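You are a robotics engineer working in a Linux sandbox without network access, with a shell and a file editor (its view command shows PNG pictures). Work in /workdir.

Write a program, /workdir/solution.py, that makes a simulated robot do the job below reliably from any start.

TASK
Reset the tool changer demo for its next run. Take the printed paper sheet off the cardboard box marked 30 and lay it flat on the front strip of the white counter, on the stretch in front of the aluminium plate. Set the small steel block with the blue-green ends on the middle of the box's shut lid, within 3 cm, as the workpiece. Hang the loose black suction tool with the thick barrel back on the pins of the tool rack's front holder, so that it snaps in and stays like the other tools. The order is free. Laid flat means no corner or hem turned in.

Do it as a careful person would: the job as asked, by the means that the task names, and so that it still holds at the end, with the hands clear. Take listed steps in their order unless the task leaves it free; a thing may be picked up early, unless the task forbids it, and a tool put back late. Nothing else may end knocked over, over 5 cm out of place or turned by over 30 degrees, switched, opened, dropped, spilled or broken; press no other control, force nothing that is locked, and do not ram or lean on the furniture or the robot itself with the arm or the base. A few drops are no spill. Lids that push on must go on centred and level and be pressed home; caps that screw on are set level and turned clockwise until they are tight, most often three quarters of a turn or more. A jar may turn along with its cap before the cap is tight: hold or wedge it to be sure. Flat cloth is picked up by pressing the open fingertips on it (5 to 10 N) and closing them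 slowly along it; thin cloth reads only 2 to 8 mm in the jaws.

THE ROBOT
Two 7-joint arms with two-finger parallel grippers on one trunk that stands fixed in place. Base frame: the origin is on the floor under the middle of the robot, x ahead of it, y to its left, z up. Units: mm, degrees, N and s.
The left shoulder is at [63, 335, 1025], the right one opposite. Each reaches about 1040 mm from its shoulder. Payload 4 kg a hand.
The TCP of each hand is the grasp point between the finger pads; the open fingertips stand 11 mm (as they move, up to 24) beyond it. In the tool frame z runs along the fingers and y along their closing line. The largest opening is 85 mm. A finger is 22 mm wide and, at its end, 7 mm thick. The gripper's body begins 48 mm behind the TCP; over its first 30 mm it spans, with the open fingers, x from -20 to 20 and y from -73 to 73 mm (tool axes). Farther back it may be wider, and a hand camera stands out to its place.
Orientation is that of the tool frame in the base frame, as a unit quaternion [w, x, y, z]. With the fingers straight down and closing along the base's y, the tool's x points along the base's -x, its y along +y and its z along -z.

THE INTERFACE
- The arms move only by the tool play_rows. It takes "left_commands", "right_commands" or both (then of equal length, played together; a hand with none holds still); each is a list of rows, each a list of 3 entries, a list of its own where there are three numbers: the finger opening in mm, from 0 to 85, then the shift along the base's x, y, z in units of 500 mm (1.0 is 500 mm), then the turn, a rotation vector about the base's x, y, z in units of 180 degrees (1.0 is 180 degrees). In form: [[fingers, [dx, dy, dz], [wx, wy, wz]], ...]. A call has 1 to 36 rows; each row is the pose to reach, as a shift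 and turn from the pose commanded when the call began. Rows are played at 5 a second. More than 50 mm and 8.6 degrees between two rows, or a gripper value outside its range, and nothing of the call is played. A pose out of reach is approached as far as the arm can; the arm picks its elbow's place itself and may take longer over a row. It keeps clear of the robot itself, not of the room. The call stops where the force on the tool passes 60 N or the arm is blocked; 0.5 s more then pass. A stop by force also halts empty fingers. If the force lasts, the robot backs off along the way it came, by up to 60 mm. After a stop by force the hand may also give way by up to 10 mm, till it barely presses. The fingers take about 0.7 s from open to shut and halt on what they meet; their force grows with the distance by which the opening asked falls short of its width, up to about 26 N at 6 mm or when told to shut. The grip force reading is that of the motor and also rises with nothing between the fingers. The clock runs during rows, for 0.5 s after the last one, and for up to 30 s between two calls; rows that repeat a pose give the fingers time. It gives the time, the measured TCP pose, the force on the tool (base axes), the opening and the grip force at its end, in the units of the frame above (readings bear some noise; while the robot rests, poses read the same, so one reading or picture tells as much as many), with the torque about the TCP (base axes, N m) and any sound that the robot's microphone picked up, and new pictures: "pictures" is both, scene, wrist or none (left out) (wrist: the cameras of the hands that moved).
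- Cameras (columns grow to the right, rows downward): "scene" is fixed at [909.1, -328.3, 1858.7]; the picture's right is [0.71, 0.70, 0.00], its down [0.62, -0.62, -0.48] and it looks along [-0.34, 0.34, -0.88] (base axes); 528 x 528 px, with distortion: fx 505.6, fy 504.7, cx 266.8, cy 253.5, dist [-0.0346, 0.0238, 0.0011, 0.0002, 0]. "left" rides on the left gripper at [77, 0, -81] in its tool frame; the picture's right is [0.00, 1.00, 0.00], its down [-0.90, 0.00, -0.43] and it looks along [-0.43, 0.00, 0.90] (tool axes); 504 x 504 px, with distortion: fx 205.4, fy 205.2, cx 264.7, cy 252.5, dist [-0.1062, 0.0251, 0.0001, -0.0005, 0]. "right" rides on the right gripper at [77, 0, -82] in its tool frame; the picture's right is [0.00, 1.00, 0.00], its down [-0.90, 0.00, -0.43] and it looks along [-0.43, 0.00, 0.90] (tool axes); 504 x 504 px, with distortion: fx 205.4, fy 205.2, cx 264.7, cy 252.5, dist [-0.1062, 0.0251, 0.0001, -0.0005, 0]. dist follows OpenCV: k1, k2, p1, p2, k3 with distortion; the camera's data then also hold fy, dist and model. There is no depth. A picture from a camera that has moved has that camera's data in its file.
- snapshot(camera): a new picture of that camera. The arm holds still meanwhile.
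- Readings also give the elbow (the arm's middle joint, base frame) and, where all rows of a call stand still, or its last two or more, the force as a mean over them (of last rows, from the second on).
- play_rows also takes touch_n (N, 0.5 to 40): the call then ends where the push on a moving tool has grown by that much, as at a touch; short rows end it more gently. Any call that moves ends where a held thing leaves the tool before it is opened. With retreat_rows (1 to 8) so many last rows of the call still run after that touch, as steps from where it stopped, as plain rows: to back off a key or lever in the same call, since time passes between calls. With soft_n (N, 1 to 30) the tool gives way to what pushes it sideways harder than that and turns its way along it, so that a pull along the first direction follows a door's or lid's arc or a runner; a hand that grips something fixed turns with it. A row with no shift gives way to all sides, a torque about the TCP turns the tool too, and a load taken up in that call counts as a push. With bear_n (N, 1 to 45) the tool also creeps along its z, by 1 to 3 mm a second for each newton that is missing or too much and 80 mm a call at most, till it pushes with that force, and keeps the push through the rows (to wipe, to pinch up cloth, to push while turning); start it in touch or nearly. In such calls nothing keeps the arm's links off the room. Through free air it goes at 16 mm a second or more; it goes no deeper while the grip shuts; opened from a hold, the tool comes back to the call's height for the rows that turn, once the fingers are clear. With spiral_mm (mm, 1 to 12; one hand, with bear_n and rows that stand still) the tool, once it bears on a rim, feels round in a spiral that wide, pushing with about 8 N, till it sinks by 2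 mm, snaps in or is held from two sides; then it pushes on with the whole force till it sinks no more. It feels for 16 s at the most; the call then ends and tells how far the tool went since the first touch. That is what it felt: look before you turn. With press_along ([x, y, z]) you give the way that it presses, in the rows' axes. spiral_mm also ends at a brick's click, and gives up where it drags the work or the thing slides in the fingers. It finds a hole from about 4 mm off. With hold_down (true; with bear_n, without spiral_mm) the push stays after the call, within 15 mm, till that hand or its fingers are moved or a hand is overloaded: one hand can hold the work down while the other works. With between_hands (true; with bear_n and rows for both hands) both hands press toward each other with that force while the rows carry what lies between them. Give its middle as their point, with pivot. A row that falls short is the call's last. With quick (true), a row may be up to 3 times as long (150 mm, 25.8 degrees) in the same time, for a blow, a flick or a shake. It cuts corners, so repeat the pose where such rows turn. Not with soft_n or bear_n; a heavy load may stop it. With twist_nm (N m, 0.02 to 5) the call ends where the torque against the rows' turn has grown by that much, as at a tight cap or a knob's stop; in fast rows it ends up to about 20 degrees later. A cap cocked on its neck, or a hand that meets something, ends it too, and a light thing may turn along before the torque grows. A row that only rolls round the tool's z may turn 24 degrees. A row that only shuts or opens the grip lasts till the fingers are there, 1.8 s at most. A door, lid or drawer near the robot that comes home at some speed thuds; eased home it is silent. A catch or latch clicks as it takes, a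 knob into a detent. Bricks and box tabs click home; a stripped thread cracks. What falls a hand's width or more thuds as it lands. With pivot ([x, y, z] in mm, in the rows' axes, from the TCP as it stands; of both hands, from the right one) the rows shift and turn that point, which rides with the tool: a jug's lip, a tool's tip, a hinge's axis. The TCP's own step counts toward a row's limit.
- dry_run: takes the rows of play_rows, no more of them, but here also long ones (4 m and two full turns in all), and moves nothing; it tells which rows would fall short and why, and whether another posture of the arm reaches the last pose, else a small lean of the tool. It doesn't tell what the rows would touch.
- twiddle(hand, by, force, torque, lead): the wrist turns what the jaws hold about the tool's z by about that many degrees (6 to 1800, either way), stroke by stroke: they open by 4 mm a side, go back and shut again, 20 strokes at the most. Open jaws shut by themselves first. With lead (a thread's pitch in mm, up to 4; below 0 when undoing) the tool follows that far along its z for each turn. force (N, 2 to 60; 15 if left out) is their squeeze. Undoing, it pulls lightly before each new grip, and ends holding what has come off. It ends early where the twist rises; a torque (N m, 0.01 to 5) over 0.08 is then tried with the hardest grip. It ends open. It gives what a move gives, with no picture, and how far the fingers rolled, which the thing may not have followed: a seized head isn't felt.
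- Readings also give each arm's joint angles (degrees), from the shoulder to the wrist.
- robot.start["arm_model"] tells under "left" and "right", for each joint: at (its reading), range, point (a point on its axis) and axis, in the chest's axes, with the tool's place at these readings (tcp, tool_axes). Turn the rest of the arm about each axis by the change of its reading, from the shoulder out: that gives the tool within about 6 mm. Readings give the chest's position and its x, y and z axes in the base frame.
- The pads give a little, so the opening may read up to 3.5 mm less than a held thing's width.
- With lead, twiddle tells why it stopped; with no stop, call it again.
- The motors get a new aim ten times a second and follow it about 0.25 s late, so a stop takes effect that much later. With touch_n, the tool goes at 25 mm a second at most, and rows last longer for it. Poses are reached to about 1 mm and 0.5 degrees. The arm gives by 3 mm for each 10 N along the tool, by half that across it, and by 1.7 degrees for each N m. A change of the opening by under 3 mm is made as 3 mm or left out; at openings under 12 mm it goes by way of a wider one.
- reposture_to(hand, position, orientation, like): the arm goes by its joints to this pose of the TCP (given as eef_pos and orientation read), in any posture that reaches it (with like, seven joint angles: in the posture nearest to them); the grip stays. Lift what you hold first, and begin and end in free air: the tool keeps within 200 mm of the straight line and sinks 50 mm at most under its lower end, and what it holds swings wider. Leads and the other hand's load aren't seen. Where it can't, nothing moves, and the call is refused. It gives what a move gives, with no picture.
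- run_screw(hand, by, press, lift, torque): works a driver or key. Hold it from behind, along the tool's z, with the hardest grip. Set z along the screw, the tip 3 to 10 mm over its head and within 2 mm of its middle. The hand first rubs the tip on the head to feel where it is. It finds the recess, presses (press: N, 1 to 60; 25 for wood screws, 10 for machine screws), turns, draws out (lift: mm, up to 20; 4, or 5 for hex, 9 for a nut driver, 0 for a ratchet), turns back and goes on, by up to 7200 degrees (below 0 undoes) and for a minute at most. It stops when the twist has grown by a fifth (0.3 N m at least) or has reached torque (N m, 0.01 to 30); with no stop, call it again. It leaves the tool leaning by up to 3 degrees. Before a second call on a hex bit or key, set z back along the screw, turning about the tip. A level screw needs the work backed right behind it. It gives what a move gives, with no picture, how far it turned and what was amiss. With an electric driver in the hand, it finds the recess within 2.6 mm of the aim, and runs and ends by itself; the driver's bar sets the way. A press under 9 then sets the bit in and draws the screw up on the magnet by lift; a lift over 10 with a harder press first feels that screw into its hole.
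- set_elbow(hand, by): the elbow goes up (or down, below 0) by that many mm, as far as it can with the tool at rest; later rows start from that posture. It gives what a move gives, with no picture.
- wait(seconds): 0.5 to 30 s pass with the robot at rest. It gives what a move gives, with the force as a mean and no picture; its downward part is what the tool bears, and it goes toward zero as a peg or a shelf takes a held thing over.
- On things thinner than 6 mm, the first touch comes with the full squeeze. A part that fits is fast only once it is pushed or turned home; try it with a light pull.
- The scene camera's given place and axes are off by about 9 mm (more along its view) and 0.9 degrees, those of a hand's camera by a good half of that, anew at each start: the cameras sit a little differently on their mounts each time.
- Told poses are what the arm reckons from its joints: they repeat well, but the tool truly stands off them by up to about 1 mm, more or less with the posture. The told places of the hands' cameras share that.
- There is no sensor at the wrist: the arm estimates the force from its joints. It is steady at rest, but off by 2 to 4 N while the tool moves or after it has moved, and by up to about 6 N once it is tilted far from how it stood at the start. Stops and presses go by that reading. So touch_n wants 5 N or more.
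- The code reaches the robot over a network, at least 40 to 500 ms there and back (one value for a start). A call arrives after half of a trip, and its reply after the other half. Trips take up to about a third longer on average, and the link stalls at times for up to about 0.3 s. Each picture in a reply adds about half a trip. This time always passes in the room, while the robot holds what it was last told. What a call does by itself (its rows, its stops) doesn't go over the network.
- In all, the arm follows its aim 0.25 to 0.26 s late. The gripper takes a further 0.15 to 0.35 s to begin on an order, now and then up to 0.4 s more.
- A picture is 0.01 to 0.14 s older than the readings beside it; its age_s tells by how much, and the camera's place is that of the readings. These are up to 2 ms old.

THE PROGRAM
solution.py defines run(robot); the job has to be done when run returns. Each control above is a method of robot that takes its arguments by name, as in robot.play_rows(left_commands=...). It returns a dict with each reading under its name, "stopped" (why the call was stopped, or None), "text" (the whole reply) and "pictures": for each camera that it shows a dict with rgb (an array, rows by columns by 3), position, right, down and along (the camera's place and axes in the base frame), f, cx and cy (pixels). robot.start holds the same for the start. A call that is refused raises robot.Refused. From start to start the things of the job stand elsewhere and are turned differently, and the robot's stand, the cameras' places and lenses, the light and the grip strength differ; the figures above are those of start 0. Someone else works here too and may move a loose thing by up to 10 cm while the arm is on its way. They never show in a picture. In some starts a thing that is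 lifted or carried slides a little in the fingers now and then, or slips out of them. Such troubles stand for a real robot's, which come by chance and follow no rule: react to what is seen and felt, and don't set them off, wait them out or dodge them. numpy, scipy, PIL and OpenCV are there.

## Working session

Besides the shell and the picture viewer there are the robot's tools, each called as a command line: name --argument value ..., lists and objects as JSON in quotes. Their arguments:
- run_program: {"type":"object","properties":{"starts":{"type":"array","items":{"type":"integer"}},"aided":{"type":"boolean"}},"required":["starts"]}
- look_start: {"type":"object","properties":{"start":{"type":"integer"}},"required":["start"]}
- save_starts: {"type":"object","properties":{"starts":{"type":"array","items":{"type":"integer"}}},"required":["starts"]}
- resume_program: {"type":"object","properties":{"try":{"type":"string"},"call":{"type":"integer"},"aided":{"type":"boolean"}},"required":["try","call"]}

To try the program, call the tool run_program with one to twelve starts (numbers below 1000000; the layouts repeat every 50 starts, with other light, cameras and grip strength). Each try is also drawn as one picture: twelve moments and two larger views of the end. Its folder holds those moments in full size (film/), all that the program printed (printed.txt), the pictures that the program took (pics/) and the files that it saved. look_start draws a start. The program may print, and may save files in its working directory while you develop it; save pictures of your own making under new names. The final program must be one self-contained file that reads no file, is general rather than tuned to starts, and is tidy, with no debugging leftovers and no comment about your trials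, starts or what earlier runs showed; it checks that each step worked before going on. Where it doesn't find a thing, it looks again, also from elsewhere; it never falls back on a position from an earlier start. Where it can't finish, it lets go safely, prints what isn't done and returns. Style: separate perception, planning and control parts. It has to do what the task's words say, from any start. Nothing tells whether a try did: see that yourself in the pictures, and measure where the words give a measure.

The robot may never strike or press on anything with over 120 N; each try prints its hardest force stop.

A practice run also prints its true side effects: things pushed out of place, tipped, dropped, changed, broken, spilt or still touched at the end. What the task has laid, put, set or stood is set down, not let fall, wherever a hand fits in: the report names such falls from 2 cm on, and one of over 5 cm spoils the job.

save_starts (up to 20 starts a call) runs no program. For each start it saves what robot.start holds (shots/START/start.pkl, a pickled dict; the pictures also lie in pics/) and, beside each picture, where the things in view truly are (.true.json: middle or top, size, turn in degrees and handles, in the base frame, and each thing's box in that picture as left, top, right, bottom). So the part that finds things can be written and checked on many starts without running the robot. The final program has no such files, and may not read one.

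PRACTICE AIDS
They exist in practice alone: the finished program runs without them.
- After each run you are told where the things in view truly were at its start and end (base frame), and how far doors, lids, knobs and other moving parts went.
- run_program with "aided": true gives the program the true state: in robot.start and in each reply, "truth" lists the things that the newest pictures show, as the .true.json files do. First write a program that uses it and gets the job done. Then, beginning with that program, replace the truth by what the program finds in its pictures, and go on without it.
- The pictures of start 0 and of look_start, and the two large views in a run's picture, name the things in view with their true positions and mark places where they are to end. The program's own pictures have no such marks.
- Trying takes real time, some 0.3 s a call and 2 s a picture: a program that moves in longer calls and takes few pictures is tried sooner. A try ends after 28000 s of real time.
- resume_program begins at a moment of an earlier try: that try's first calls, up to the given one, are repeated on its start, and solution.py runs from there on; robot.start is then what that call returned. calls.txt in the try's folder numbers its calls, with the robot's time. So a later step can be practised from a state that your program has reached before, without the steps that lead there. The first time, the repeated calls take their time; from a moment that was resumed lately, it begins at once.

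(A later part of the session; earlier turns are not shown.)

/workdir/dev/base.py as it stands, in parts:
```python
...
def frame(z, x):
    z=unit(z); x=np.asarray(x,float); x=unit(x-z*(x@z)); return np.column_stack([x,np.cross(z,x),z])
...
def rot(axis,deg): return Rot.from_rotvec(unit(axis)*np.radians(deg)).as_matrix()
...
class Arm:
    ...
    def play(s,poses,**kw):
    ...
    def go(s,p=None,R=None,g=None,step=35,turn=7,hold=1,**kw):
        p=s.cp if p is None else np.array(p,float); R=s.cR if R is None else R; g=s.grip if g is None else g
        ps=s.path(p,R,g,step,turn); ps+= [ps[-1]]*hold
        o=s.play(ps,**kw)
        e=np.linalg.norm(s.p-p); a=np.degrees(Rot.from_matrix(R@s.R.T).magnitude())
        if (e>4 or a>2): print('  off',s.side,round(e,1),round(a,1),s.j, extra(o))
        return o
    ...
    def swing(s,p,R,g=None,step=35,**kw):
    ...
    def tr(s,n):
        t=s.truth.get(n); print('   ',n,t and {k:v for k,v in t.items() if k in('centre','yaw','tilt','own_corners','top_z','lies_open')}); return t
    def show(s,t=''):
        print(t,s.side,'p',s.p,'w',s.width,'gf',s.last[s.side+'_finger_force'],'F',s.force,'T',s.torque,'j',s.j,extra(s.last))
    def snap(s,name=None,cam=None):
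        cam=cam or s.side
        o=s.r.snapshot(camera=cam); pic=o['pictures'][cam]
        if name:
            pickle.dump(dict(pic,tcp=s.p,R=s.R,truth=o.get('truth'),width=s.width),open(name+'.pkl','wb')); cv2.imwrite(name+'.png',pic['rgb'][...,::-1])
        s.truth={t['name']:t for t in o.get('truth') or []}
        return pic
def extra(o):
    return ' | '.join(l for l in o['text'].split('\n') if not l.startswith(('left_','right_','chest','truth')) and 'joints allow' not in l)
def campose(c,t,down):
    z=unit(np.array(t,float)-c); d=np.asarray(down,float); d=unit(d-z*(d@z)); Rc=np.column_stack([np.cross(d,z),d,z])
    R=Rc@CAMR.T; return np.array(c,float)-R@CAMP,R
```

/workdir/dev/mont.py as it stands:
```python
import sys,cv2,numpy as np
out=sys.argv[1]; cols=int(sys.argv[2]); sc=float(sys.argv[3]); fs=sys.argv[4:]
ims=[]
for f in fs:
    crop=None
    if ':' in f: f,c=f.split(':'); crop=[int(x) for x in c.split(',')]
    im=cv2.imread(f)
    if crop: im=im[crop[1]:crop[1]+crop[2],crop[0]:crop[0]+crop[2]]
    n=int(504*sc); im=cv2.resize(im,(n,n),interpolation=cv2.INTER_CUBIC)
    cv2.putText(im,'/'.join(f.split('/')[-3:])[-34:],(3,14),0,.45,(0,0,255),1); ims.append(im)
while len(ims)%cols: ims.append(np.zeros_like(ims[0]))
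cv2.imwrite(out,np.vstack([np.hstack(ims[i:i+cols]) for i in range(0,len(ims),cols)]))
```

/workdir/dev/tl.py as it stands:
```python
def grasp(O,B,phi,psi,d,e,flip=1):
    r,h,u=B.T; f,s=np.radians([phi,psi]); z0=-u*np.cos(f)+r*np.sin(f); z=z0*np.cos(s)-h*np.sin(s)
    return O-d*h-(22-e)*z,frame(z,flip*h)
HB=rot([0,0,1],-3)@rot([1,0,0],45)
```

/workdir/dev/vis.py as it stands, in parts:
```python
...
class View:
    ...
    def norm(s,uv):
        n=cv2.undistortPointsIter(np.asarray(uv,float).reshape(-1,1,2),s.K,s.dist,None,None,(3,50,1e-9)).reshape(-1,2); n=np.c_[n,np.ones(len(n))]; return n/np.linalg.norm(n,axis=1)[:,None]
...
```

resume_program --try "runs/011_start4" --call 25 --aided true

```text
start 4: the program ran to its end; ended at 141 s after 38 calls; force stops 0; side effects: none; picture: runs/012_start4/film.png
truly, at the start (base frame, mm): printed paper sheet middle [845.0, 145.0, 918.0], its own corners [[791.0, 227.0, 918.0], [792.0, 63.0, 920.0], [899.0, 63.0, 918.0], [898.0, 228.0, 919.0]], 100% lying open; counter front strip top [605.0, 170.0, 850.0], turned -90.0 degrees; small sample block middle [534.0, -396.0, 859.0], turned 79.0 degrees; box top top [846.0, 145.0, 918.0], turned -90.0 degrees; front tool holder middle [873.0, -40.0, 1028.0], turned 87.0 degrees
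truly, at the end (base frame, mm): printed paper sheet middle [845.0, 145.0, 918.0], its own corners [[791.0, 227.0, 918.0], [792.0, 63.0, 920.0], [899.0, 63.0, 918.0], [898.0, 228.0, 919.0]], 100% lying open; counter front strip top [605.0, 170.0, 850.0], turned -90.0 degrees; small sample block middle [534.0, -396.0, 859.0], turned 79.0 degrees; box top top [846.0, 145.0, 918.0], turned -90.0 degrees; front tool holder middle [873.0, -40.0, 1028.0], turned 87.0 degrees; touch probe tool middle [945.0, -99.0, 1032.0], turned 87.0 degrees; short adapter tool middle [1102.0, -90.0, 1049.0], turned 87.0 degrees; suction tool middle [1044.0, -97.0, 874.0], turned -4.0 degrees; white cardboard box lid middle [841.0, 145.0, 916.0], turned to -0.0 degrees (shut 0.0, open 165.0); brass round connector middle [999.0, 55.0, 863.0], turned 1.0 degrees; silver round connector middle [1018.0, 54.0, 863.0], turned -5.0 degrees; white cardboard box middle [846.0, 145.0, 886.0], turned -90.0 degrees; grey laptop network plug middle [795.0, -427.0, 862.0], turned 1.0 degrees; grey laptop charger plug middle [938.0, -431.0, 862.0], turned 1.0 degrees; grey laptop ctrl key middle [822.0, -462.0, 873.0], slid to -0.0 (shut 0.0, open 2.0); grey laptop grave key middle [893.0, -459.0, 873.0], slid to -0.0 (shut 0.0, open 2.0)
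truly, parts that move: grey laptop ctrl key slides from 0 (shut) to 2 (open) mm: -0 at the start, -0 to -0 on the way, -0 at the end; grey laptop shift key slides from 0 (shut) to 2 (open) mm: -0 at the start, -0 to -0 on the way, -0 at the end; grey laptop caps key slides from 0 (shut) to 2 (open) mm: -0 at the start, -0 to -0 on the way, -0 at the end; grey laptop fn key slides from 0 (shut) to 2 (open) mm: -0 at the start, -0 to -0 on the way, -0 at the end; grey laptop tab key slides from 0 (shut) to 2 (open) mm: -0 at the start, -0 to -0 on the way, -0 at the end; grey laptop grave key slides from 0 (shut) to 2 (open) mm: -0 at the start, -0 to -0 on the way, -0 at the end; grey laptop space key slides from 0 (shut) to 2 (open) mm: -0 at the start, -0 to -0 on the way, -0 at the end; right top drawer slides from 0 (shut) to 420 (open) mm: 0 at the start, 0 to 0 on the way, 0 at the end
0 0 [0.06 0.93 8.11] [-1.97 -2.62 -1.76]
-1 0 [-1.07  0.54  6.95] [ 1.59 -0.86 -1.12]
-2 0 [-1.01  0.4  13.6 ] [-1.49 -2.75  5.58]
-3 0 [-2.01  0.57 13.99] [-0.04 -1.77  5.17]
1 0 [ 1.26  1.68 14.15] [-1.45 -1.26  5.5 ]
2 0 [ 2.2   0.94 14.47] [-2.83 -2.87  4.42]
0 1 [0.05 0.65 7.55] [-1.97 -1.7  -0.85]
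0 2 [ 0.14  1.36 13.21] [-4.61 -3.71  4.42]
0 3 [ 0.21  2.85 13.98] [-4.85 -2.59  4.43]
0 -1 [ 0.06 -0.13  6.91] [-2.18 -0.15 -2.25]
0 -2 [ 0.62 -2.73 13.9 ] [-6.28 -2.22  4.05]
0 0 [ 0.6   0.1  13.76] [-2.69 -1.02  4.84]
  off right 10.9 0.6 [  4.7  55.9   2.6  34.2 -44.9  60.   85.1] clock: 118.7
0 [ 0.63 -0.25 13.97] [-8.41 -2.02 11.63] [-0.01 -0.45  0.23] clock: 120.3
-3 [ 0.72 -0.11 13.96] [-10.47  -2.66  14.82] [-0.03 -0.42  0.23] clock: 121.9
-6 [ 0.72 -0.04 13.89] [-10.28  -2.16  17.72] [ 0.04 -0.48  0.25] clock: 123.5
-9 [ 0.68  0.03 12.97] [-12.39  -2.81  19.64] [ 0.06 -0.52  0.24] clock: 125.1
-12 [ 1.05  0.12 12.18] [-13.21  -3.12  21.37] [ 0.02 -0.57  0.25] clock: 126.6
-15 [ 1.04  0.19 12.11] [-14.28  -3.8   24.31] [ 0.05 -0.52  0.25] clock: 128.2
-18 [ 2.05  0.86 10.16] [-13.61  -3.56  23.79] [ 0.09 -0.75  0.33] clock: 129.8
-21 [ 2.04  0.94 10.09] [-14.48  -3.95  26.72] [ 0.15 -0.67  0.39] clock: 131.4
    suction tool {'centre': [872.0, -102.0, 1035.0], 'yaw': 88.0, 'tilt': 46}
 right p [ 867.4  -88.7 1061.5] w 46.8 gf 42.7 F [-2.   1.4 -0.8] T [-0.01 -0.73 -0.28] j [  4.7  57.    2.3  31.9 -44.2  61.1  83.9] clock: 136.0
 right p [ 867.5  -88.3 1060.7] w 56.4 gf 0.1 F [-1.5  1.8 -0.3] T [-0.01 -0.71 -0.23] j [  4.8  57.    2.3  32.1 -44.2  61.   84. ] clock: 138.0 | heard: thud
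    suction tool {'centre': [1044.0, -97.0, 874.0], 'yaw': -4.0, 'tilt': 100}
    suction tool {'centre': [1044.0, -97.0, 874.0], 'yaw': -4.0, 'tilt': 100}
[ 173.75 -138.82 -110.97]
```

```bash
cd /workdir/dev; cat > e2.py <<'EOF'
def run(robot):
    R=Arm(robot,'right'); R.grip=0
    H=np.array([873,-40,1028.]); g=(25,0,8,9)
    S=H+HB@[0,-4,36]; p,G=grasp(S,HB,*g); u=HB[:,2]
    def line(a,b,n): return [(a+(b-a)*t,G,0) for t in np.linspace(0,1,n)]
    for dr,dh in [(1.5,0),(-2.5,0),(0,2.5),(0,-2),(1.5,2)]:
        q=p+HB@[dr,dh,0]
        R.play([(q+u*17,G,0)]*2+line(q+u*17,q+u*10,6)); print('try',dr,dh,(R.p-p)@HB,R.force@HB)
        for rad in (1.2,2.2,3.2,4.2):
            R.play([(q+HB@[rad*np.cos(a),rad*np.sin(a),10],G,0) for a in np.linspace(0,2*np.pi,13)]); print('  ',rad,(R.p-p)@HB,R.force@HB)
            if (R.p-p)@u<12: break
        R.go(R.p+u*7,G); R.tr('suction tool')
    q=p+HB@[1.5,1.5,0]
    R.go(q+u*15,G)
    R.play([(R.cp,G,0)]*3,bear_n=5,spiral_mm=4,press_along=(-u).tolist()); print((R.p-p)@HB,R.force@HB,R.torque@HB,extra(R.last))
    if (R.p-p)@u>11: return
    p=p+HB@(((R.p-p)@HB)*[1,1,0])
    for k in range(0,-25,-3):
        R.play(line(R.cp,p+u*k,4)); print(k,(R.p-p)@HB,R.force@HB,R.torque@HB,extra(R.last))
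        if np.linalg.norm(R.force)>25: break
    R.snap('a8'); R.tr('suction tool'); R.go(R.p,step=2); R.show()
    R.go(g=56,hold=3); R.show(); R.tr('suction tool'); R.go(R.cp-60*G[:,2],step=10); R.snap('a9'); t=R.tr('suction tool');  print((np.array(t['centre'])-S)@HB)
EOF
cat base.py kin.py tl.py e2.py > ../solution.py
```

```text
(no output)
```

resume_program --try "runs/011_start4" --call 25 --aided true

```text
start 4: the program ran to its end; ended at 139 s after 37 calls; force stops 0; side effects: none; picture: runs/013_start4/film.png
truly, at the start (base frame, mm): printed paper sheet middle [845.0, 145.0, 918.0], its own corners [[791.0, 227.0, 918.0], [792.0, 63.0, 920.0], [899.0, 63.0, 918.0], [898.0, 228.0, 919.0]], 100% lying open; counter front strip top [605.0, 170.0, 850.0], turned -90.0 degrees; small sample block middle [534.0, -396.0, 859.0], turned 79.0 degrees; box top top [846.0, 145.0, 918.0], turned -90.0 degrees; front tool holder middle [873.0, -40.0, 1028.0], turned 87.0 degrees
truly, at the end (base frame, mm): printed paper sheet middle [845.0, 145.0, 918.0], its own corners [[791.0, 227.0, 918.0], [792.0, 63.0, 920.0], [899.0, 63.0, 918.0], [898.0, 228.0, 919.0]], 100% lying open; counter front strip top [605.0, 170.0, 850.0], turned -90.0 degrees; small sample block middle [534.0, -396.0, 859.0], turned 79.0 degrees; box top top [846.0, 145.0, 918.0], turned -90.0 degrees; front tool holder middle [873.0, -40.0, 1028.0], turned 87.0 degrees; suction tool middle [871.0, -92.0, 1026.0], turned 88.0 degrees; touch probe tool middle [945.0, -99.0, 1032.0], turned 87.0 degrees; short adapter tool middle [1102.0, -90.0, 1049.0], turned 87.0 degrees; white cardboard box lid middle [841.0, 145.0, 916.0], turned to -0.0 degrees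 (shut 0.0, open 165.0); brass round connector middle [999.0, 55.0, 863.0], turned 1.0 degrees; white cardboard box middle [846.0, 145.0, 886.0], turned -90.0 degrees; silver round connector middle [1018.0, 54.0, 863.0], turned -5.0 degrees; grey laptop network plug middle [795.0, -427.0, 862.0], turned 1.0 degrees; grey laptop charger plug middle [938.0, -431.0, 862.0], turned 1.0 degrees; grey laptop ctrl key middle [822.0, -462.0, 873.0], slid to -0.0 (shut 0.0, open 2.0); grey laptop grave key middle [893.0, -459.0, 873.0], slid to -0.0 (shut 0.0, open 2.0)
truly, parts that move: white cardboard box lid turns from 0 (shut) to 165 (open) degrees: -0 at the start, -0 to -0 on the way, -0 at the end; grey laptop ctrl key slides from 0 (shut) to 2 (open) mm: -0 at the start, -0 to -0 on the way, -0 at the end; grey laptop grave key slides from 0 (shut) to 2 (open) mm: -0 at the start, -0 to -0 on the way, -0 at the end
-2.76  3.33]
   2.2 [-0.77  0.97  9.91] [ 0.03 -2.05 -1.2 ]
    suction tool {'centre': [869.0, -104.0, 1039.0], 'yaw': 87.0, 'tilt': 45}
try 0 2.5 [ 0.61  2.79 13.89] [-2.   -2.91  2.62]
   1.2 [-0.05  4.11 13.56] [-5.28 -1.19  5.01]
   2.2 [-0.51  2.96 13.44] [-6.41 -3.07  5.05]
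   3.2 [0.3  0.52 8.53] [-7.22 -4.02  1.05]
    suction tool {'centre': [871.0, -102.0, 1037.0], 'yaw': 87.0, 'tilt': 45}
try 0 -2 [ 0.15 -1.33 13.49] [-4.27 -1.36  2.35]
   1.2 [ 0.1  -0.34 10.38] [-3.03  1.8  -1.52]
    suction tool {'centre': [871.0, -106.0, 1037.0], 'yaw': 87.0, 'tilt': 45}
try 1.5 2 [ 2.23  2.78 14.47] [-1.41 -1.4   3.66]
   1.2 [ 2.03  2.77 14.34] [-3.9  -1.07  4.46]
   2.2 [ 0.41  2.85 13.97] [-9.26 -2.04  4.87]
   3.2 [ 0.63 -0.04  8.8 ] [-10.24  -3.92   0.81]
    suction tool {'centre': [871.0, -104.0, 1036.0], 'yaw': 87.0, 'tilt': 46}
STOP stopped in row 3 (right hand): it sank and bears again, or is held from two sides; the commanded pose is now the measured one
[-0.91  1.4   1.29] [-0.9  -4.07 -1.45] [ 0.26 -0.45  0.3 ] clock: 115.1 | the right tool went since the first touch: [-2.0, 9.2, -9.6] | stopped in row 3 (right hand): it sank and bears again, or is held from two sides; the commanded pose is now the measured one
0 [ 0.51 -0.55  0.98] [-0.78 -3.43 -0.25] [ 0.11 -0.5   0.26] clock: 116.7
-3 [ 0.6  -0.47  0.91] [-2.35 -4.05  2.78] [ 0.13 -0.47  0.24] clock: 118.2
-6 [ 0.7  -0.54  0.84] [-4.01 -4.61  6.02] [ 0.1  -0.41  0.24] clock: 119.8
-9 [ 0.7  -0.54  0.69] [-3.34 -4.09  8.48] [ 0.13 -0.46  0.24] clock: 121.4
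-12 [ 0.8  -0.54  0.69] [-4.92 -4.72 11.22] [ 0.16 -0.42  0.28] clock: 123.0
-15 [ 0.79 -0.54  0.55] [-7.08 -5.37 14.42] [ 0.16 -0.38  0.28] clock: 124.5
-18 [-0.03 -0.78 -0.34] [-9.57 -5.81 16.85] [-0.04 -0.29  0.38] clock: 126.1 | heard: snap
-21 [ 0.07 -0.77 -0.34] [-11.46  -6.38  19.39] [ 0.11 -0.36  0.19] clock: 127.7
-24 [ 0.07 -0.77 -0.34] [-12.33  -6.77  22.47] [ 0.13 -0.12  0.39] clock: 129.3
    suction tool {'centre': [871.0, -92.0, 1026.0], 'yaw': 88.0, 'tilt': 45}
 right p [ 864.5  -81.2 1053.5] w 46.8 gf 43.2 F [-4.4 -1.5 -3.1] T [-0.07 -0.97 -0.37] j [  5.4  56.    1.4  35.7 -43.8  57.9  85.4] clock: 133.1
 right p [ 864.8  -81.4 1052.2] w 56.4 gf 0.1 F [-0.3  0.8  0.5] T [-0.04 -0.37 -0.02] j [  5.3  56.6   1.5  34.5 -43.7  58.9  84.5] clock: 135.8
    suction tool {'centre': [871.0, -92.0, 1026.0], 'yaw': 88.0, 'tilt': 45}
    suction tool {'centre': [871.0, -92.0, 1026.0], 'yaw': 88.0, 'tilt': 45}
[  0.72 -34.21  -0.62]
```

```bash
cd /workdir/dev; cat >> tl.py <<'EOF'
def tip(w): return np.sqrt(57.15**2-(w/2-4.9)**2)-32.5
EOF
cat > e3.py <<'EOF'
def run(robot):
    L=Arm(robot,'left'); R=Arm(robot,'right'); N='printed paper sheet'
    B=np.array(R.truth['box top']['top'])
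    R.swing(*campose(B+[-170,-230,60],B+[-100,0,-20],[0,0,-1]))
    G=frame([np.sin(.6),0,-np.cos(.6)],[1,0,0]); w=60
    c=B+[-5,0,0]; p=c-G@[-8,0,tip(w)-.5]
    L.swing(p+[-20,0,60],G,w); L.go(p+[0,0,8],step=10)
    for k in (4,2,0,-2,-4):
        L.go(p+[0,0,k]); print(k,L.p-p,L.force)
    R.snap('s0')
    L.go(p+[-35,0,-4],step=3); print(L.p-p,L.force); L.tr(N); L.tr('box top'); R.snap('s1'); L.snap('l1')
    L.go(p+[-35,0,40],step=10); L.tr(N); R.snap('s2')
    L.go(p+[-140,0,60]); L.snap('l2')
    G=frame([np.cos(.45),0,-np.sin(.45)],[0,1,0]); e=B+[-55.5-35,0,0]
    p=e+[22,0,0]-G[:,2]*24
    L.swing(p-[45,0,-5],G,36); R.snap('s3'); L.go(p,step=8); R.snap('s4'); L.snap('l4'); L.tr(N)
    L.go(g=0,hold=3); L.show(); L.tr(N); R.snap('s5')
    L.go(p+[-10,0,40],step=8); L.tr(N); R.snap('s6'); L.snap('l6')
    G2=frame([np.cos(.7),0,-np.sin(.7)],[0,1,0])
    q=np.array([B[0]-280,B[1],850+9])-G2[:,2]*24
    L.go([q[0]+20,q[1],p[2]+40],step=15); L.tr(N); R.snap('s7'); L.show()
    L.go(q+[10,0,40],step=8); L.tr(N); R.snap('s8')
    L.go(q,G2,step=5); L.tr(N); R.snap('s9'); L.show()
    L.go(g=15,hold=3); L.tr(N); R.snap('s10')
    L.go(q+[-45,0,0],step=5); L.tr(N);  L.go(q+[-45,0,60]); L.tr(N); R.snap('s11')
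EOF
cat base.py kin.py tl.py e3.py > ../solution.py
```

```text
(no output)
```

run_program --starts '[32]' --aided true

```text
start 32: the program crashed; ended at 6 s after 1 calls; force stops 0; side effects: none; picture: runs/014_start32/film.png
truly, at the start (base frame, mm): printed paper sheet middle [845.0, 45.0, 918.0], its own corners [[791.0, 127.0, 918.0], [792.0, -37.0, 920.0], [899.0, -37.0, 918.0], [898.0, 128.0, 919.0]], 100% lying open; counter front strip top [605.0, 70.0, 850.0], turned -90.0 degrees; small sample block middle [539.0, -222.0, 859.0], turned 102.0 degrees; box top top [846.0, 45.0, 918.0], turned -90.0 degrees; front tool holder middle [873.0, -140.0, 1028.0], turned 87.0 degrees
truly, at the end (base frame, mm): printed paper sheet middle [845.0, 45.0, 918.0], its own corners [[791.0, 127.0, 918.0], [792.0, -37.0, 920.0], [899.0, -37.0, 918.0], [898.0, 128.0, 919.0]], 100% lying open; counter front strip top [605.0, 70.0, 850.0], turned -90.0 degrees; small sample block middle [539.0, -222.0, 859.0], turned 102.0 degrees; box top top [846.0, 45.0, 918.0], turned -90.0 degrees; front tool holder middle [873.0, -140.0, 1028.0], turned 87.0 degrees; white cardboard box lid middle [841.0, 45.0, 916.0], turned to -0.0 degrees (shut 0.0, open 165.0); white cardboard box middle [846.0, 45.0, 886.0], turned -90.0 degrees; suction tool middle [770.0, -316.0, 874.0], turned -90.0 degrees; touch probe tool middle [945.0, -199.0, 1032.0], turned 87.0 degrees; brass round connector middle [999.0, -45.0, 863.0], turned 1.0 degrees; silver round connector middle [1018.0, -46.0, 863.0], turned -5.0 degrees; dark laptop right key middle [871.0, 238.0, 868.0], slid to -0.0 (shut 0.0, open 2.0); dark laptop end key middle [890.0, 239.0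, 868.0], slid to -0.0 (shut 0.0, open 2.0); dark laptop down key middle [870.0, 256.0, 868.0], slid to -0.0 (shut 0.0, open 2.0); dark laptop pgdn key middle [908.0, 239.0, 868.0], slid to -0.0 (shut 0.0, open 2.0); dark laptop pgup key middle [927.0, 240.0, 868.0], slid to -0.0 (shut 0.0, open 2.0)
truly, parts that move: white cardboard box lid turns from 0 (shut) to 165 (open) degrees: -0 at the start, -0 to -0 on the way, -0 at the end; dark laptop right key slides from 0 (shut) to 2 (open) mm: -0 at the start, -0 to -0 on the way, -0 at the end; dark laptop end key slides from 0 (shut) to 2 (open) mm: -0 at the start, -0 to -0 on the way, -0 at the end; dark laptop down key slides from 0 (shut) to 2 (open) mm: -0 at the start, -0 to -0 on the way, -0 at the end; dark laptop pgdn key slides from 0 (shut) to 2 (open) mm: -0 at the start, -0 to -0 on the way, -0 at the end; dark laptop pgup key slides from 0 (shut) to 2 (open) mm: -0 at the start, -0 to -0 on the way, -0 at the end
STOP stopped in row 24 (right hand): the arm was blocked; the commanded pose is now the measured one
Traceback (most recent call last):
  File "solution.py", line 122, in run
    R.swing(*campose(B+[-170,-230,60],B+[-100,0,-20],[0,0,-1]))
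    ~~~~~~~^^^^^^^^^^^^^^^^^^^^^^^^^^^^^^^^^^^^^^^^^^^^^^^^^^^^
  File "solution.py", line 72, in swing
    if np.linalg.norm(s.p-p)>5: raise RuntimeError('swing %s %s %s'%(s.p,s.j,extra(o)))
                                ^^^^^^^^^^^^^^^^^^^^^^^^^^^^^^^^^^^^^^^^^^^^^^^^^^^^^^^
RuntimeError: swing [695.1 -99.7 923.4] [ -9.   69.8  -3.7  81.1 -98.9  86.5 154.2] clock: 5.4 | the right forearm leant on something, up to 20 N | stops so far: 1 | stopped in row 24 (right hand): the arm was blocked; the commanded pose is now the measured one
```

```bash
cd /workdir/dev; sed -i 's|R.swing(\*campose(B+\[-170,-230,60\],B+\[-100,0,-20\],\[0,0,-1\]))|R.swing(B+[-160,-140,-15],frame([.25,1,-.45],[0,0,1]))|' e3.py; cat base.py kin.py tl.py e3.py > ../solution.py
```

```text
(no output)
```

run_program --starts '[32]' --aided true

```text
start 32: the program ran to its end; ended at 59 s after 37 calls; force stops 0; side effects: none; picture: runs/015_start32/film.png
truly, at the start (base frame, mm): printed paper sheet middle [845.0, 45.0, 918.0], its own corners [[791.0, 127.0, 918.0], [792.0, -37.0, 920.0], [899.0, -37.0, 918.0], [898.0, 128.0, 919.0]], 100% lying open; counter front strip top [605.0, 70.0, 850.0], turned -90.0 degrees; small sample block middle [539.0, -222.0, 859.0], turned 102.0 degrees; box top top [846.0, 45.0, 918.0], turned -90.0 degrees; front tool holder middle [873.0, -140.0, 1028.0], turned 87.0 degrees
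truly, at the end (base frame, mm): printed paper sheet middle [565.0, 43.0, 850.0], its own corners [[513.0, 126.0, 851.0], [510.0, -39.0, 853.0], [617.0, -41.0, 850.0], [620.0, 124.0, 851.0]], 100% lying open; counter front strip top [605.0, 70.0, 850.0], turned -90.0 degrees; small sample block middle [539.0, -222.0, 859.0], turned 102.0 degrees; box top top [845.0, 45.0, 918.0], turned -90.0 degrees; front tool holder middle [873.0, -140.0, 1028.0], turned 87.0 degrees; white cardboard box lid middle [841.0, 45.0, 916.0], turned to -0.0 degrees (shut 0.0, open 165.0); white cardboard box middle [845.0, 45.0, 886.0], turned -90.0 degrees; suction tool middle [770.0, -316.0, 874.0], turned -90.0 degrees; touch probe tool middle [945.0, -199.0, 1032.0], turned 87.0 degrees; brass round connector middle [999.0, -45.0, 863.0], turned 1.0 degrees; silver round connector middle [1018.0, -46.0, 863.0], turned -5.0 degrees; dark laptop right key middle [871.0, 238.0, 868.0], slid to -0.0 (shut 0.0, open 2.0); dark laptop end key middle [890.0, 239.0, 868.0], slid to -0.0 (shut 0.0, open 2.0); dark laptop down key middle [870.0, 256.0, 868.0], slid to -0.0 (shut 0.0, open 2.0); dark laptop pgdn key middle [908.0, 239.0, 868.0], slid to -0.0 (shut 0.0, open 2.0); dark laptop up key middle [870.0, 274.0, 868.0], slid to -0.0 (shut 0.0, open 2.0)
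truly, parts that move: white cardboard box lid turns from 0 (shut) to 165 (open) degrees: -0 at the start, -0 to -0 on the way, -0 at the end; dark laptop right key slides from 0 (shut) to 2 (open) mm: -0 at the start, -0 to -0 on the way, -0 at the end; dark laptop end key slides from 0 (shut) to 2 (open) mm: -0 at the start, -0 to -0 on the way, -0 at the end; dark laptop down key slides from 0 (shut) to 2 (open) mm: -0 at the start, -0 to -0 on the way, -0 at the end; dark laptop pgdn key slides from 0 (shut) to 2 (open) mm: -0 at the start, -0 to -0 on the way, -0 at the end; dark laptop up key slides from 0 (shut) to 2 (open) mm: -0 at the start, -0 to -0 on the way, -0 at the end; dark laptop pgup key slides from 0 (shut) to 2 (open) mm: -0 at the start, -0 to -0 on the way, -0 at the end; dark laptop home key slides from 0 (shut) to 2 (open) mm: -0 at the start, -0 to -0 on the way, -0 at the end
918.0], [876.0, 125.0, 919.0]], 'lies_open': 1.0}
    box top {'yaw': -90.0}
    printed paper sheet {'centre': [819.0, 42.0, 918.0], 'top_z': 920.0, 'own_corners': [[766.0, 126.0, 918.0], [764.0, -39.0, 920.0], [871.0, -41.0, 918.0], [873.0, 124.0, 919.0]], 'lies_open': 1.0}
    printed paper sheet {'centre': [819.0, 42.0, 918.0], 'top_z': 920.0, 'own_corners': [[766.0, 126.0, 918.0], [764.0, -39.0, 920.0], [871.0, -41.0, 918.0], [873.0, 124.0, 919.0]], 'lies_open': 1.0}
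 left p [756.1  45.5 928.5] w 1.6 gf 40.9 F [ 1.7  1.1 -0.6] T [0.01 0.09 0.05] j [ 55.6  51.6  35.6  95.2 -45.5 -17.9 -84.8] clock: 37.4
    printed paper sheet {'centre': [818.0, 42.0, 920.0], 'top_z': 923.0, 'own_corners': [[765.0, 125.0, 920.0], [763.0, -39.0, 921.0], [870.0, -41.0, 918.0], [872.0, 124.0, 919.0]], 'lies_open': 1.0}
    printed paper sheet {'centre': [804.0, 42.0, 940.0], 'top_z': 963.0, 'own_corners': [[756.0, 125.0, 960.0], [755.0, -40.0, 963.0], [852.0, -42.0, 918.0], [855.0, 123.0, 918.0]], 'lies_open': 0.96}
    printed paper sheet {'centre': [620.0, 42.0, 931.0], 'top_z': 966.0, 'own_corners': [[580.0, 125.0, 964.0], [578.0, -40.0, 966.0], [656.0, -41.0, 893.0], [659.0, 124.0, 893.0]], 'lies_open': 0.78}
 left p [567.5  45.3 968.4] w 1.6 gf 40.7 F [ 1.9  4.7 -1.5] T [-0.03 -0.06 -0.47] j [ 81.7  37.4  43.6 122.2 -58.  -27.4 -80.5] clock: 44.2
    printed paper sheet {'centre': [614.0, 42.0, 881.0], 'top_z': 912.0, 'own_corners': [[569.0, 125.0, 908.0], [569.0, -40.0, 912.0], [656.0, -41.0, 850.0], [659.0, 124.0, 850.0]], 'lies_open': 0.88}
    printed paper sheet {'centre': [606.0, 42.0, 853.0], 'top_z': 867.0, 'own_corners': [[556.0, 125.0, 864.0], [553.0, -40.0, 865.0], [658.0, -42.0, 850.0], [660.0, 123.0, 851.0]], 'lies_open': 1.0}
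 left p [547.6  45.  875. ] w 1.6 gf 40.9 F [ 0.4  3.  -2.4] T [ 0.09 -0.2   0.15] j [ 75.3  41.7  38.2 120.5 -54.7 -16.4 -84.8] clock: 50.1
    printed paper sheet {'centre': [606.0, 42.0, 853.0], 'top_z': 863.0, 'own_corners': [[555.0, 125.0, 861.0], [552.0, -40.0, 861.0], [658.0, -41.0, 850.0], [661.0, 124.0, 851.0]], 'lies_open': 1.0}
    printed paper sheet {'centre': [562.0, 43.0, 853.0], 'top_z': 863.0, 'own_corners': [[510.0, 126.0, 861.0], [508.0, -39.0, 861.0], [614.0, -40.0, 850.0], [616.0, 125.0, 851.0]], 'lies_open': 1.0}
    printed paper sheet {'centre': [565.0, 43.0, 850.0], 'top_z': 853.0, 'own_corners': [[513.0, 126.0, 851.0], [510.0, -39.0, 853.0], [617.0, -41.0, 850.0], [620.0, 124.0, 851.0]], 'lies_open': 1.0}
```

```bash
cd /workdir/runs/015_start32; head -9 printed.txt | cut -c1-200; python3 /workdir/dev/mont.py /workdir/pics/b.png 4 .8 s0.png s1.png l2.png s4.png l6.png s7.png s9.png s11.png
```

```text
4 [-0.05  0.2   3.94] [ 0.5  2.5 -1.8]
2 [0.05 0.2  3.54] [1.3 2.7 1.6]
0 [ 0.15 -0.1   3.64] [ 0.2  1.5 -0.1]
  off left 5.2 0.3 [ 34.6  58.9  29.7  43.1 -14.5  49.1 -19.2] clock: 17.6
-2 [ 0.15 -0.7   3.14] [-1.2  0.3 14.9]
  off left 7.1 0.5 [ 34.5  59.   29.5  43.1 -14.6  49.  -19.1] clock: 18.7
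-4 [ 0.65 -0.6   3.04] [0.9 3.4 6.9]
  off left 7.0 0.7 [ 39.   54.   31.7  55.2 -15.6  42.7 -18.1] clock: 22.6
[-32.85   0.8    2.64] [3.5 1.7 6.7]
```

View /workdir/pics/b.png

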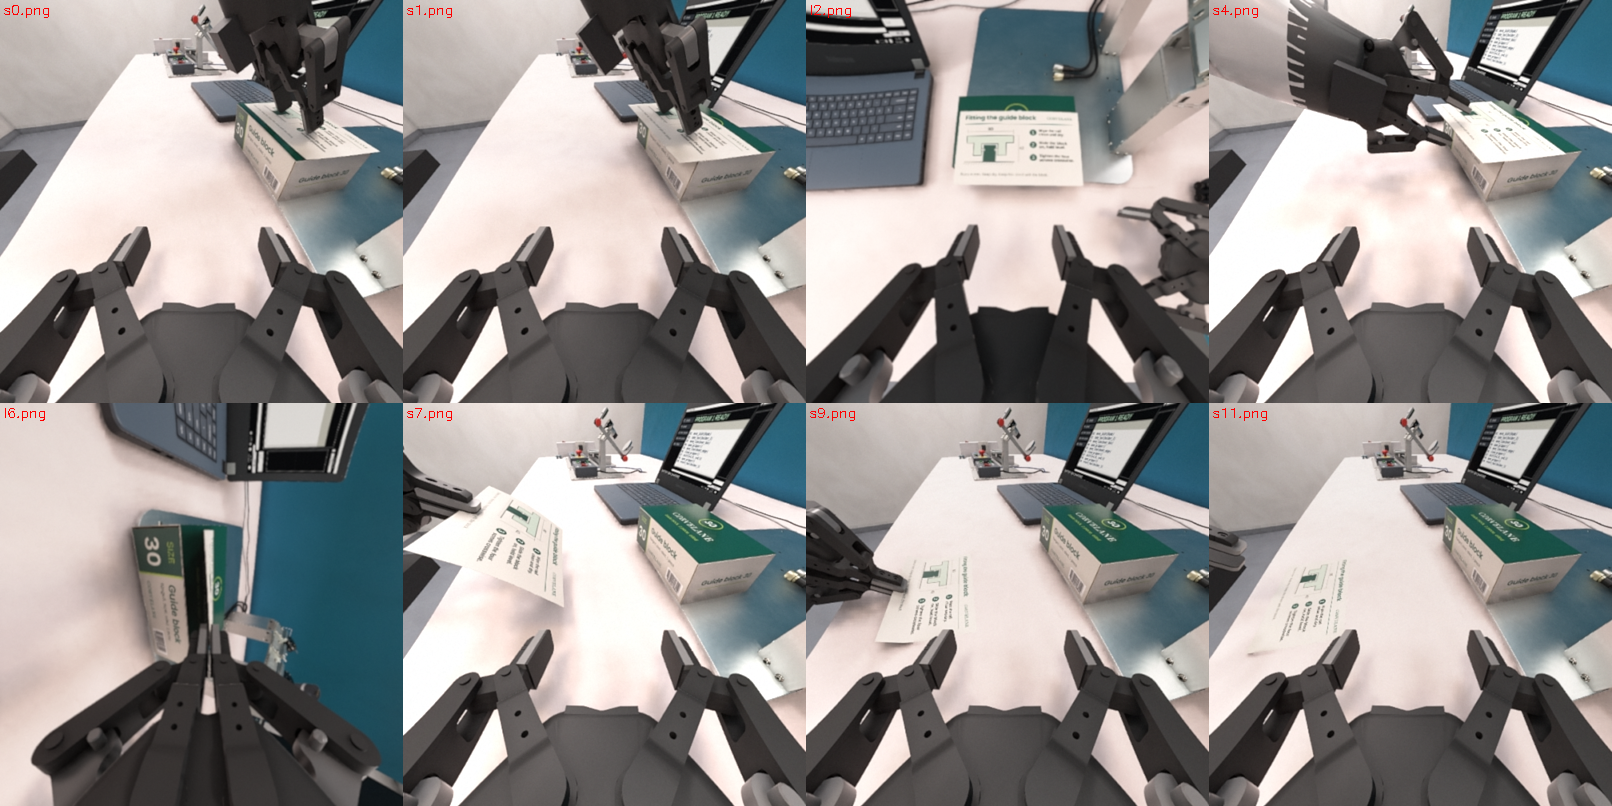

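```bash
cd /workdir/dev; sed -n 26,33p ../runs/015_start32/calls.txt; cat > e4.py <<'EOF'
def run(robot):
    L=Arm(robot,'left'); R=Arm(robot,'right'); N='printed paper sheet'; L.grip=0
    B=np.array([846,45,918.])
    def pose(a,w,x,z):
        G=frame([np.cos(np.radians(a)),0,-np.sin(np.radians(a))],[0,1,0]); s=-np.sign(G[2,1])
        return np.array([x,B[1],850+z])-G@[0,s*(w/2+7),tip(w)],G,w
    x=B[0]-280
    L.go(*pose(40,0,x,3),step=5); L.tr(N); L.show()
    L.go(*pose(40,16,x,3),hold=3); L.tr(N); L.show()
    for a,w in ((50,24),(60,30),(70,30),(80,30)):
        L.go(*pose(a,w,x-(a-40)*.5,3),step=5,turn=3); L.tr(N); L.show(); R.snap('s%d'%a)
    L.go(*pose(80,30,x-60,5),step=5); L.tr(N)
    L.go(L.cp+[0,0,80]); L.tr(N)
    o=robot.dry_run(left_commands=[[85,[0,0,.2],[0,0,0]],[85,[.9,0,.2],[0,0,0]]]); print(o)
    o=robot.dry_run(left_commands=[[85,[0,0,.2],[0,0,0]]]); print(o)
    L.swing([400,300,1100],frame([.5,0,-1],[1,0,0]),85)
    b=np.array([539,-222,859.]); R.go(R.cp+[-50,0,80])
    Y=rot([0,0,1],102)
    for i,(d,dist) in enumerate([([0,-.3,-1],110),([0,-1,-1],130),([0,-1,-.5],150),([1,-1,-1],140),([1,0,-.5],150),([1,0,-1],130)]):
        G=frame(Y@d,[0,0,1]); R.swing(b+[0,0,10]-G@[30,0,dist-81]+[0,0,15],G); R.snap('b%d'%i)
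EOF
cat base.py kin.py tl.py e4.py > ../solution.py
```

```text
26 40.6 s snapshot
27 44.2 s play_rows
28 44.4 s snapshot
29 46.9 s play_rows
30 47.2 s snapshot
31 50.1 s play_rows
32 50.4 s snapshot
33 52.7 s play_rows
```

resume_program --try "runs/015_start32" --call 30 --aided true

```text
start 32: the program crashed; ended at 82 s after 21 calls; force stops 0; side effects: none; picture: runs/016_start32/film.png
truly, at the start (base frame, mm): printed paper sheet middle [845.0, 45.0, 918.0], its own corners [[791.0, 127.0, 918.0], [792.0, -37.0, 920.0], [899.0, -37.0, 918.0], [898.0, 128.0, 919.0]], 100% lying open; counter front strip top [605.0, 70.0, 850.0], turned -90.0 degrees; small sample block middle [539.0, -222.0, 859.0], turned 102.0 degrees; box top top [846.0, 45.0, 918.0], turned -90.0 degrees; front tool holder middle [873.0, -140.0, 1028.0], turned 87.0 degrees
truly, at the end (base frame, mm): printed paper sheet middle [615.0, 42.0, 850.0], its own corners [[562.0, 125.0, 851.0], [561.0, -40.0, 853.0], [668.0, -40.0, 850.0], [669.0, 125.0, 851.0]], 100% lying open; counter front strip top [605.0, 70.0, 850.0], turned -90.0 degrees; small sample block middle [539.0, -222.0, 859.0], turned 102.0 degrees; box top top [845.0, 45.0, 918.0], turned -90.0 degrees; front tool holder middle [873.0, -140.0, 1028.0], turned 87.0 degrees; suction tool middle [770.0, -316.0, 874.0], turned -90.0 degrees; grey laptop network plug middle [795.0, -527.0, 862.0], turned 1.0 degrees
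truly, parts that move: white cardboard box lid turns from 0 (shut) to 165 (open) degrees: -0 at the start, -0 to -0 on the way, -0 at the end; dark laptop right key slides from 0 (shut) to 2 (open) mm: -0 at the start, -0 to -0 on the way, -0 at the end; dark laptop end key slides from 0 (shut) to 2 (open) mm: -0 at the start, -0 to -0 on the way, -0 at the end; dark laptop down key slides from 0 (shut) to 2 (open) mm: -0 at the start, -0 to -0 on the way, -0 at the end; dark laptop pgdn key slides from 0 (shut) to 2 (open) mm: -0 at the start, -0 to -0 on the way, -0 at the end; dark laptop up key slides from 0 (shut) to 2 (open) mm: -0 at the start, -0 to -0 on the way, -0 at the end; dark laptop pgup key slides from 0 (shut) to 2 (open) mm: -0 at the start, -0 to -0 on the way, -0 at the end; dark laptop home key slides from 0 (shut) to 2 (open) mm: -0 at the start, -0 to -0 on the way, -0 at the end
t': 0, 'foot_top_z': [856.0, 917.0]}, {'name': 'suction tool', 'centre': [770.0, -316.0, 874.0], 'size': [85.0, 48.0, 48.0], 'yaw': -90.0, 'tilt': 1, 'foot_top_z': [849.0, 899.0]}, {'name': 'touch probe tool', 'centre': [945.0, -199.0, 1032.0], 'size': [79.0, 47.0, 60.0], 'yaw': 87.0, 'tilt': 45, 'foot_top_z': [983.0, 1082.0]}, {'name': 'brass round connector', 'centre': [999.0, -45.0, 863.0], 'size': [15.0, 14.0, 38.0], 'yaw': 1.0, 'tilt': 90, 'foot_top_z': [856.0, 870.0]}, {'name': 'silver round connector', 'centre': [1018.0, -46.0, 863.0], 'size': [15.0, 14.0, 38.0], 'yaw': -5.0, 'tilt': 90, 'foot_top_z': [856.0, 870.0]}, {'name': 'dark laptop right key', 'centre': [871.0, 238.0, 868.0], 'handles': [[871.0, 238.0, 869.0]], 'moves': 'slides', 'axis': [0.0, 0.0, -1.0], 'now': -0.0, 'shut_open': [0.0, 2.0]}, {'name': 'dark laptop end key', 'centre': [890.0, 239.0, 868.0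], 'handles': [[890.0, 239.0, 869.0]], 'moves': 'slides', 'axis': [0.0, 0.0, -1.0], 'now': -0.0, 'shut_open': [0.0, 2.0]}, {'name': 'dark laptop down key', 'centre': [870.0, 256.0, 868.0], 'handles': [[870.0, 256.0, 869.0]], 'moves': 'slides', 'axis': [0.0, 0.0, -1.0], 'now': -0.0, 'shut_open': [0.0, 2.0]}, {'name': 'dark laptop pgdn key', 'centre': [908.0, 239.0, 868.0], 'handles': [[908.0, 239.0, 869.0]], 'moves': 'slides', 'axis': [0.0, 0.0, -1.0], 'now': -0.0, 'shut_open': [0.0, 2.0]}, {'name': 'dark laptop up key', 'centre': [870.0, 274.0, 868.0], 'handles': [[870.0, 274.0, 869.0]], 'moves': 'slides', 'axis': [0.0, 0.0, -1.0], 'now': -0.0, 'shut_open': [0.0, 2.0]}], 'pictures': {}}
Traceback (most recent call last):
  File "solution.py", line 138, in run
    G=frame(Y@d,[0,0,1]); R.swing(b+[0,0,10]-G@[30,0,dist-81]+[0,0,15],G); R.snap('b%d'%i)
                          ~~~~~~~^^^^^^^^^^^^^^^^^^^^^^^^^^^^^^^^^^^^^^^^
  File "solution.py", line 72, in swing
    if np.linalg.norm(s.p-p)>5: raise RuntimeError('swing %s %s %s'%(s.p,s.j,extra(o)))
                                ^^^^^^^^^^^^^^^^^^^^^^^^^^^^^^^^^^^^^^^^^^^^^^^^^^^^^^^
RuntimeError: swing [ 484.9 -234.1  897.7] [-30.9  34.  -60.6 145.  -43.8 -44.2  48.1] clock: 81.6 | right hand out of reach, approached as far as the arm can: row 1 (row 1: joint 4 at its end (1 is at the shoulder); short by 7.0 mm and 6.0 degrees)
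```

```bash
cd /workdir/runs/016_start32; head -24 printed.txt | sed "s/'truth.*//" | cut -c1-520 | grep -v '^ left'; python3 /workdir/dev/mont.py /workdir/pics/b.png 4 .8 s60.png b?.png:180,130,170 2>/dev/null || python3 /workdir/dev/mont.py /workdir/pics/b.png 4 .8 s60.png $(for f in b?.png; do echo $f:180,130,170; done)
```

```text
    printed paper sheet {'centre': [610.0, 41.0, 853.0], 'top_z': 866.0, 'own_corners': [[559.0, 124.0, 863.0], [557.0, -40.0, 864.0], [662.0, -42.0, 850.0], [664.0, 123.0, 851.0]], 'lies_open': 1.0}
    printed paper sheet {'centre': [615.0, 42.0, 854.0], 'top_z': 865.0, 'own_corners': [[563.0, 125.0, 863.0], [561.0, -40.0, 863.0], [667.0, -41.0, 850.0], [669.0, 124.0, 851.0]], 'lies_open': 1.0}
    printed paper sheet {'centre': [615.0, 42.0, 853.0], 'top_z': 862.0, 'own_corners': [[563.0, 125.0, 861.0], [562.0, -40.0, 860.0], [668.0, -41.0, 850.0], [669.0, 124.0, 851.0]], 'lies_open': 1.0}
    printed paper sheet {'centre': [615.0, 42.0, 850.0], 'top_z': 853.0, 'own_corners': [[562.0, 125.0, 851.0], [561.0, -40.0, 853.0], [668.0, -40.0, 850.0], [669.0, 125.0, 851.0]], 'lies_open': 1.0}
    printed paper sheet {'centre': [615.0, 42.0, 850.0], 'top_z': 853.0, 'own_corners': [[562.0, 125.0, 851.0], [561.0, -40.0, 853.0], [668.0, -40.0, 850.0], [669.0, 125.0, 851.0]], 'lies_open': 1.0}
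    printed paper sheet {'centre': [615.0, 42.0, 850.0], 'top_z': 853.0, 'own_corners': [[562.0, 125.0, 851.0], [561.0, -40.0, 853.0], [668.0, -40.0, 850.0], [669.0, 125.0, 851.0]], 'lies_open': 1.0}
    printed paper sheet {'centre': [615.0, 42.0, 850.0], 'top_z': 853.0, 'own_corners': [[562.0, 125.0, 851.0], [561.0, -40.0, 853.0], [668.0, -40.0, 850.0], [669.0, 125.0, 851.0]], 'lies_open': 1.0}
    printed paper sheet {'centre': [615.0, 42.0, 850.0], 'top_z': 853.0, 'own_corners': [[562.0, 125.0, 851.0], [561.0, -40.0, 853.0], [668.0, -40.0, 850.0], [669.0, 125.0, 851.0]], 'lies_open': 1.0}
{'stopped': None, 'text': 'left hand would fall short: row 2 (row 2: joint 4 at its end (1 is at the shoulder); short by 273.0 mm and 0.0 degrees; no clear posture reaches the last pose from here)', 'left hand would fall short': 'row 2 (row 2: joint 4 at its end (1 is at the shoulder); short by 273.0 mm and 0.0 degrees; no clear posture reaches the last pose from here)', 
{'stopped': None, 'text': 'every row is in reach', 'every row is in reach': '', 
Traceback (most recent call last):
  File "solution.py", line 138, in run
    G=frame(Y@d,[0,0,1]); R.swing(b+[0,0,10]-G@[30,0,dist-81]+[0,0,15],G); R.snap('b%d'%i)
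                          ~~~~~~~^^^^^^^^^^^^^^^^^^^^^^^^^^^^^^^^^^^^^^^^
```

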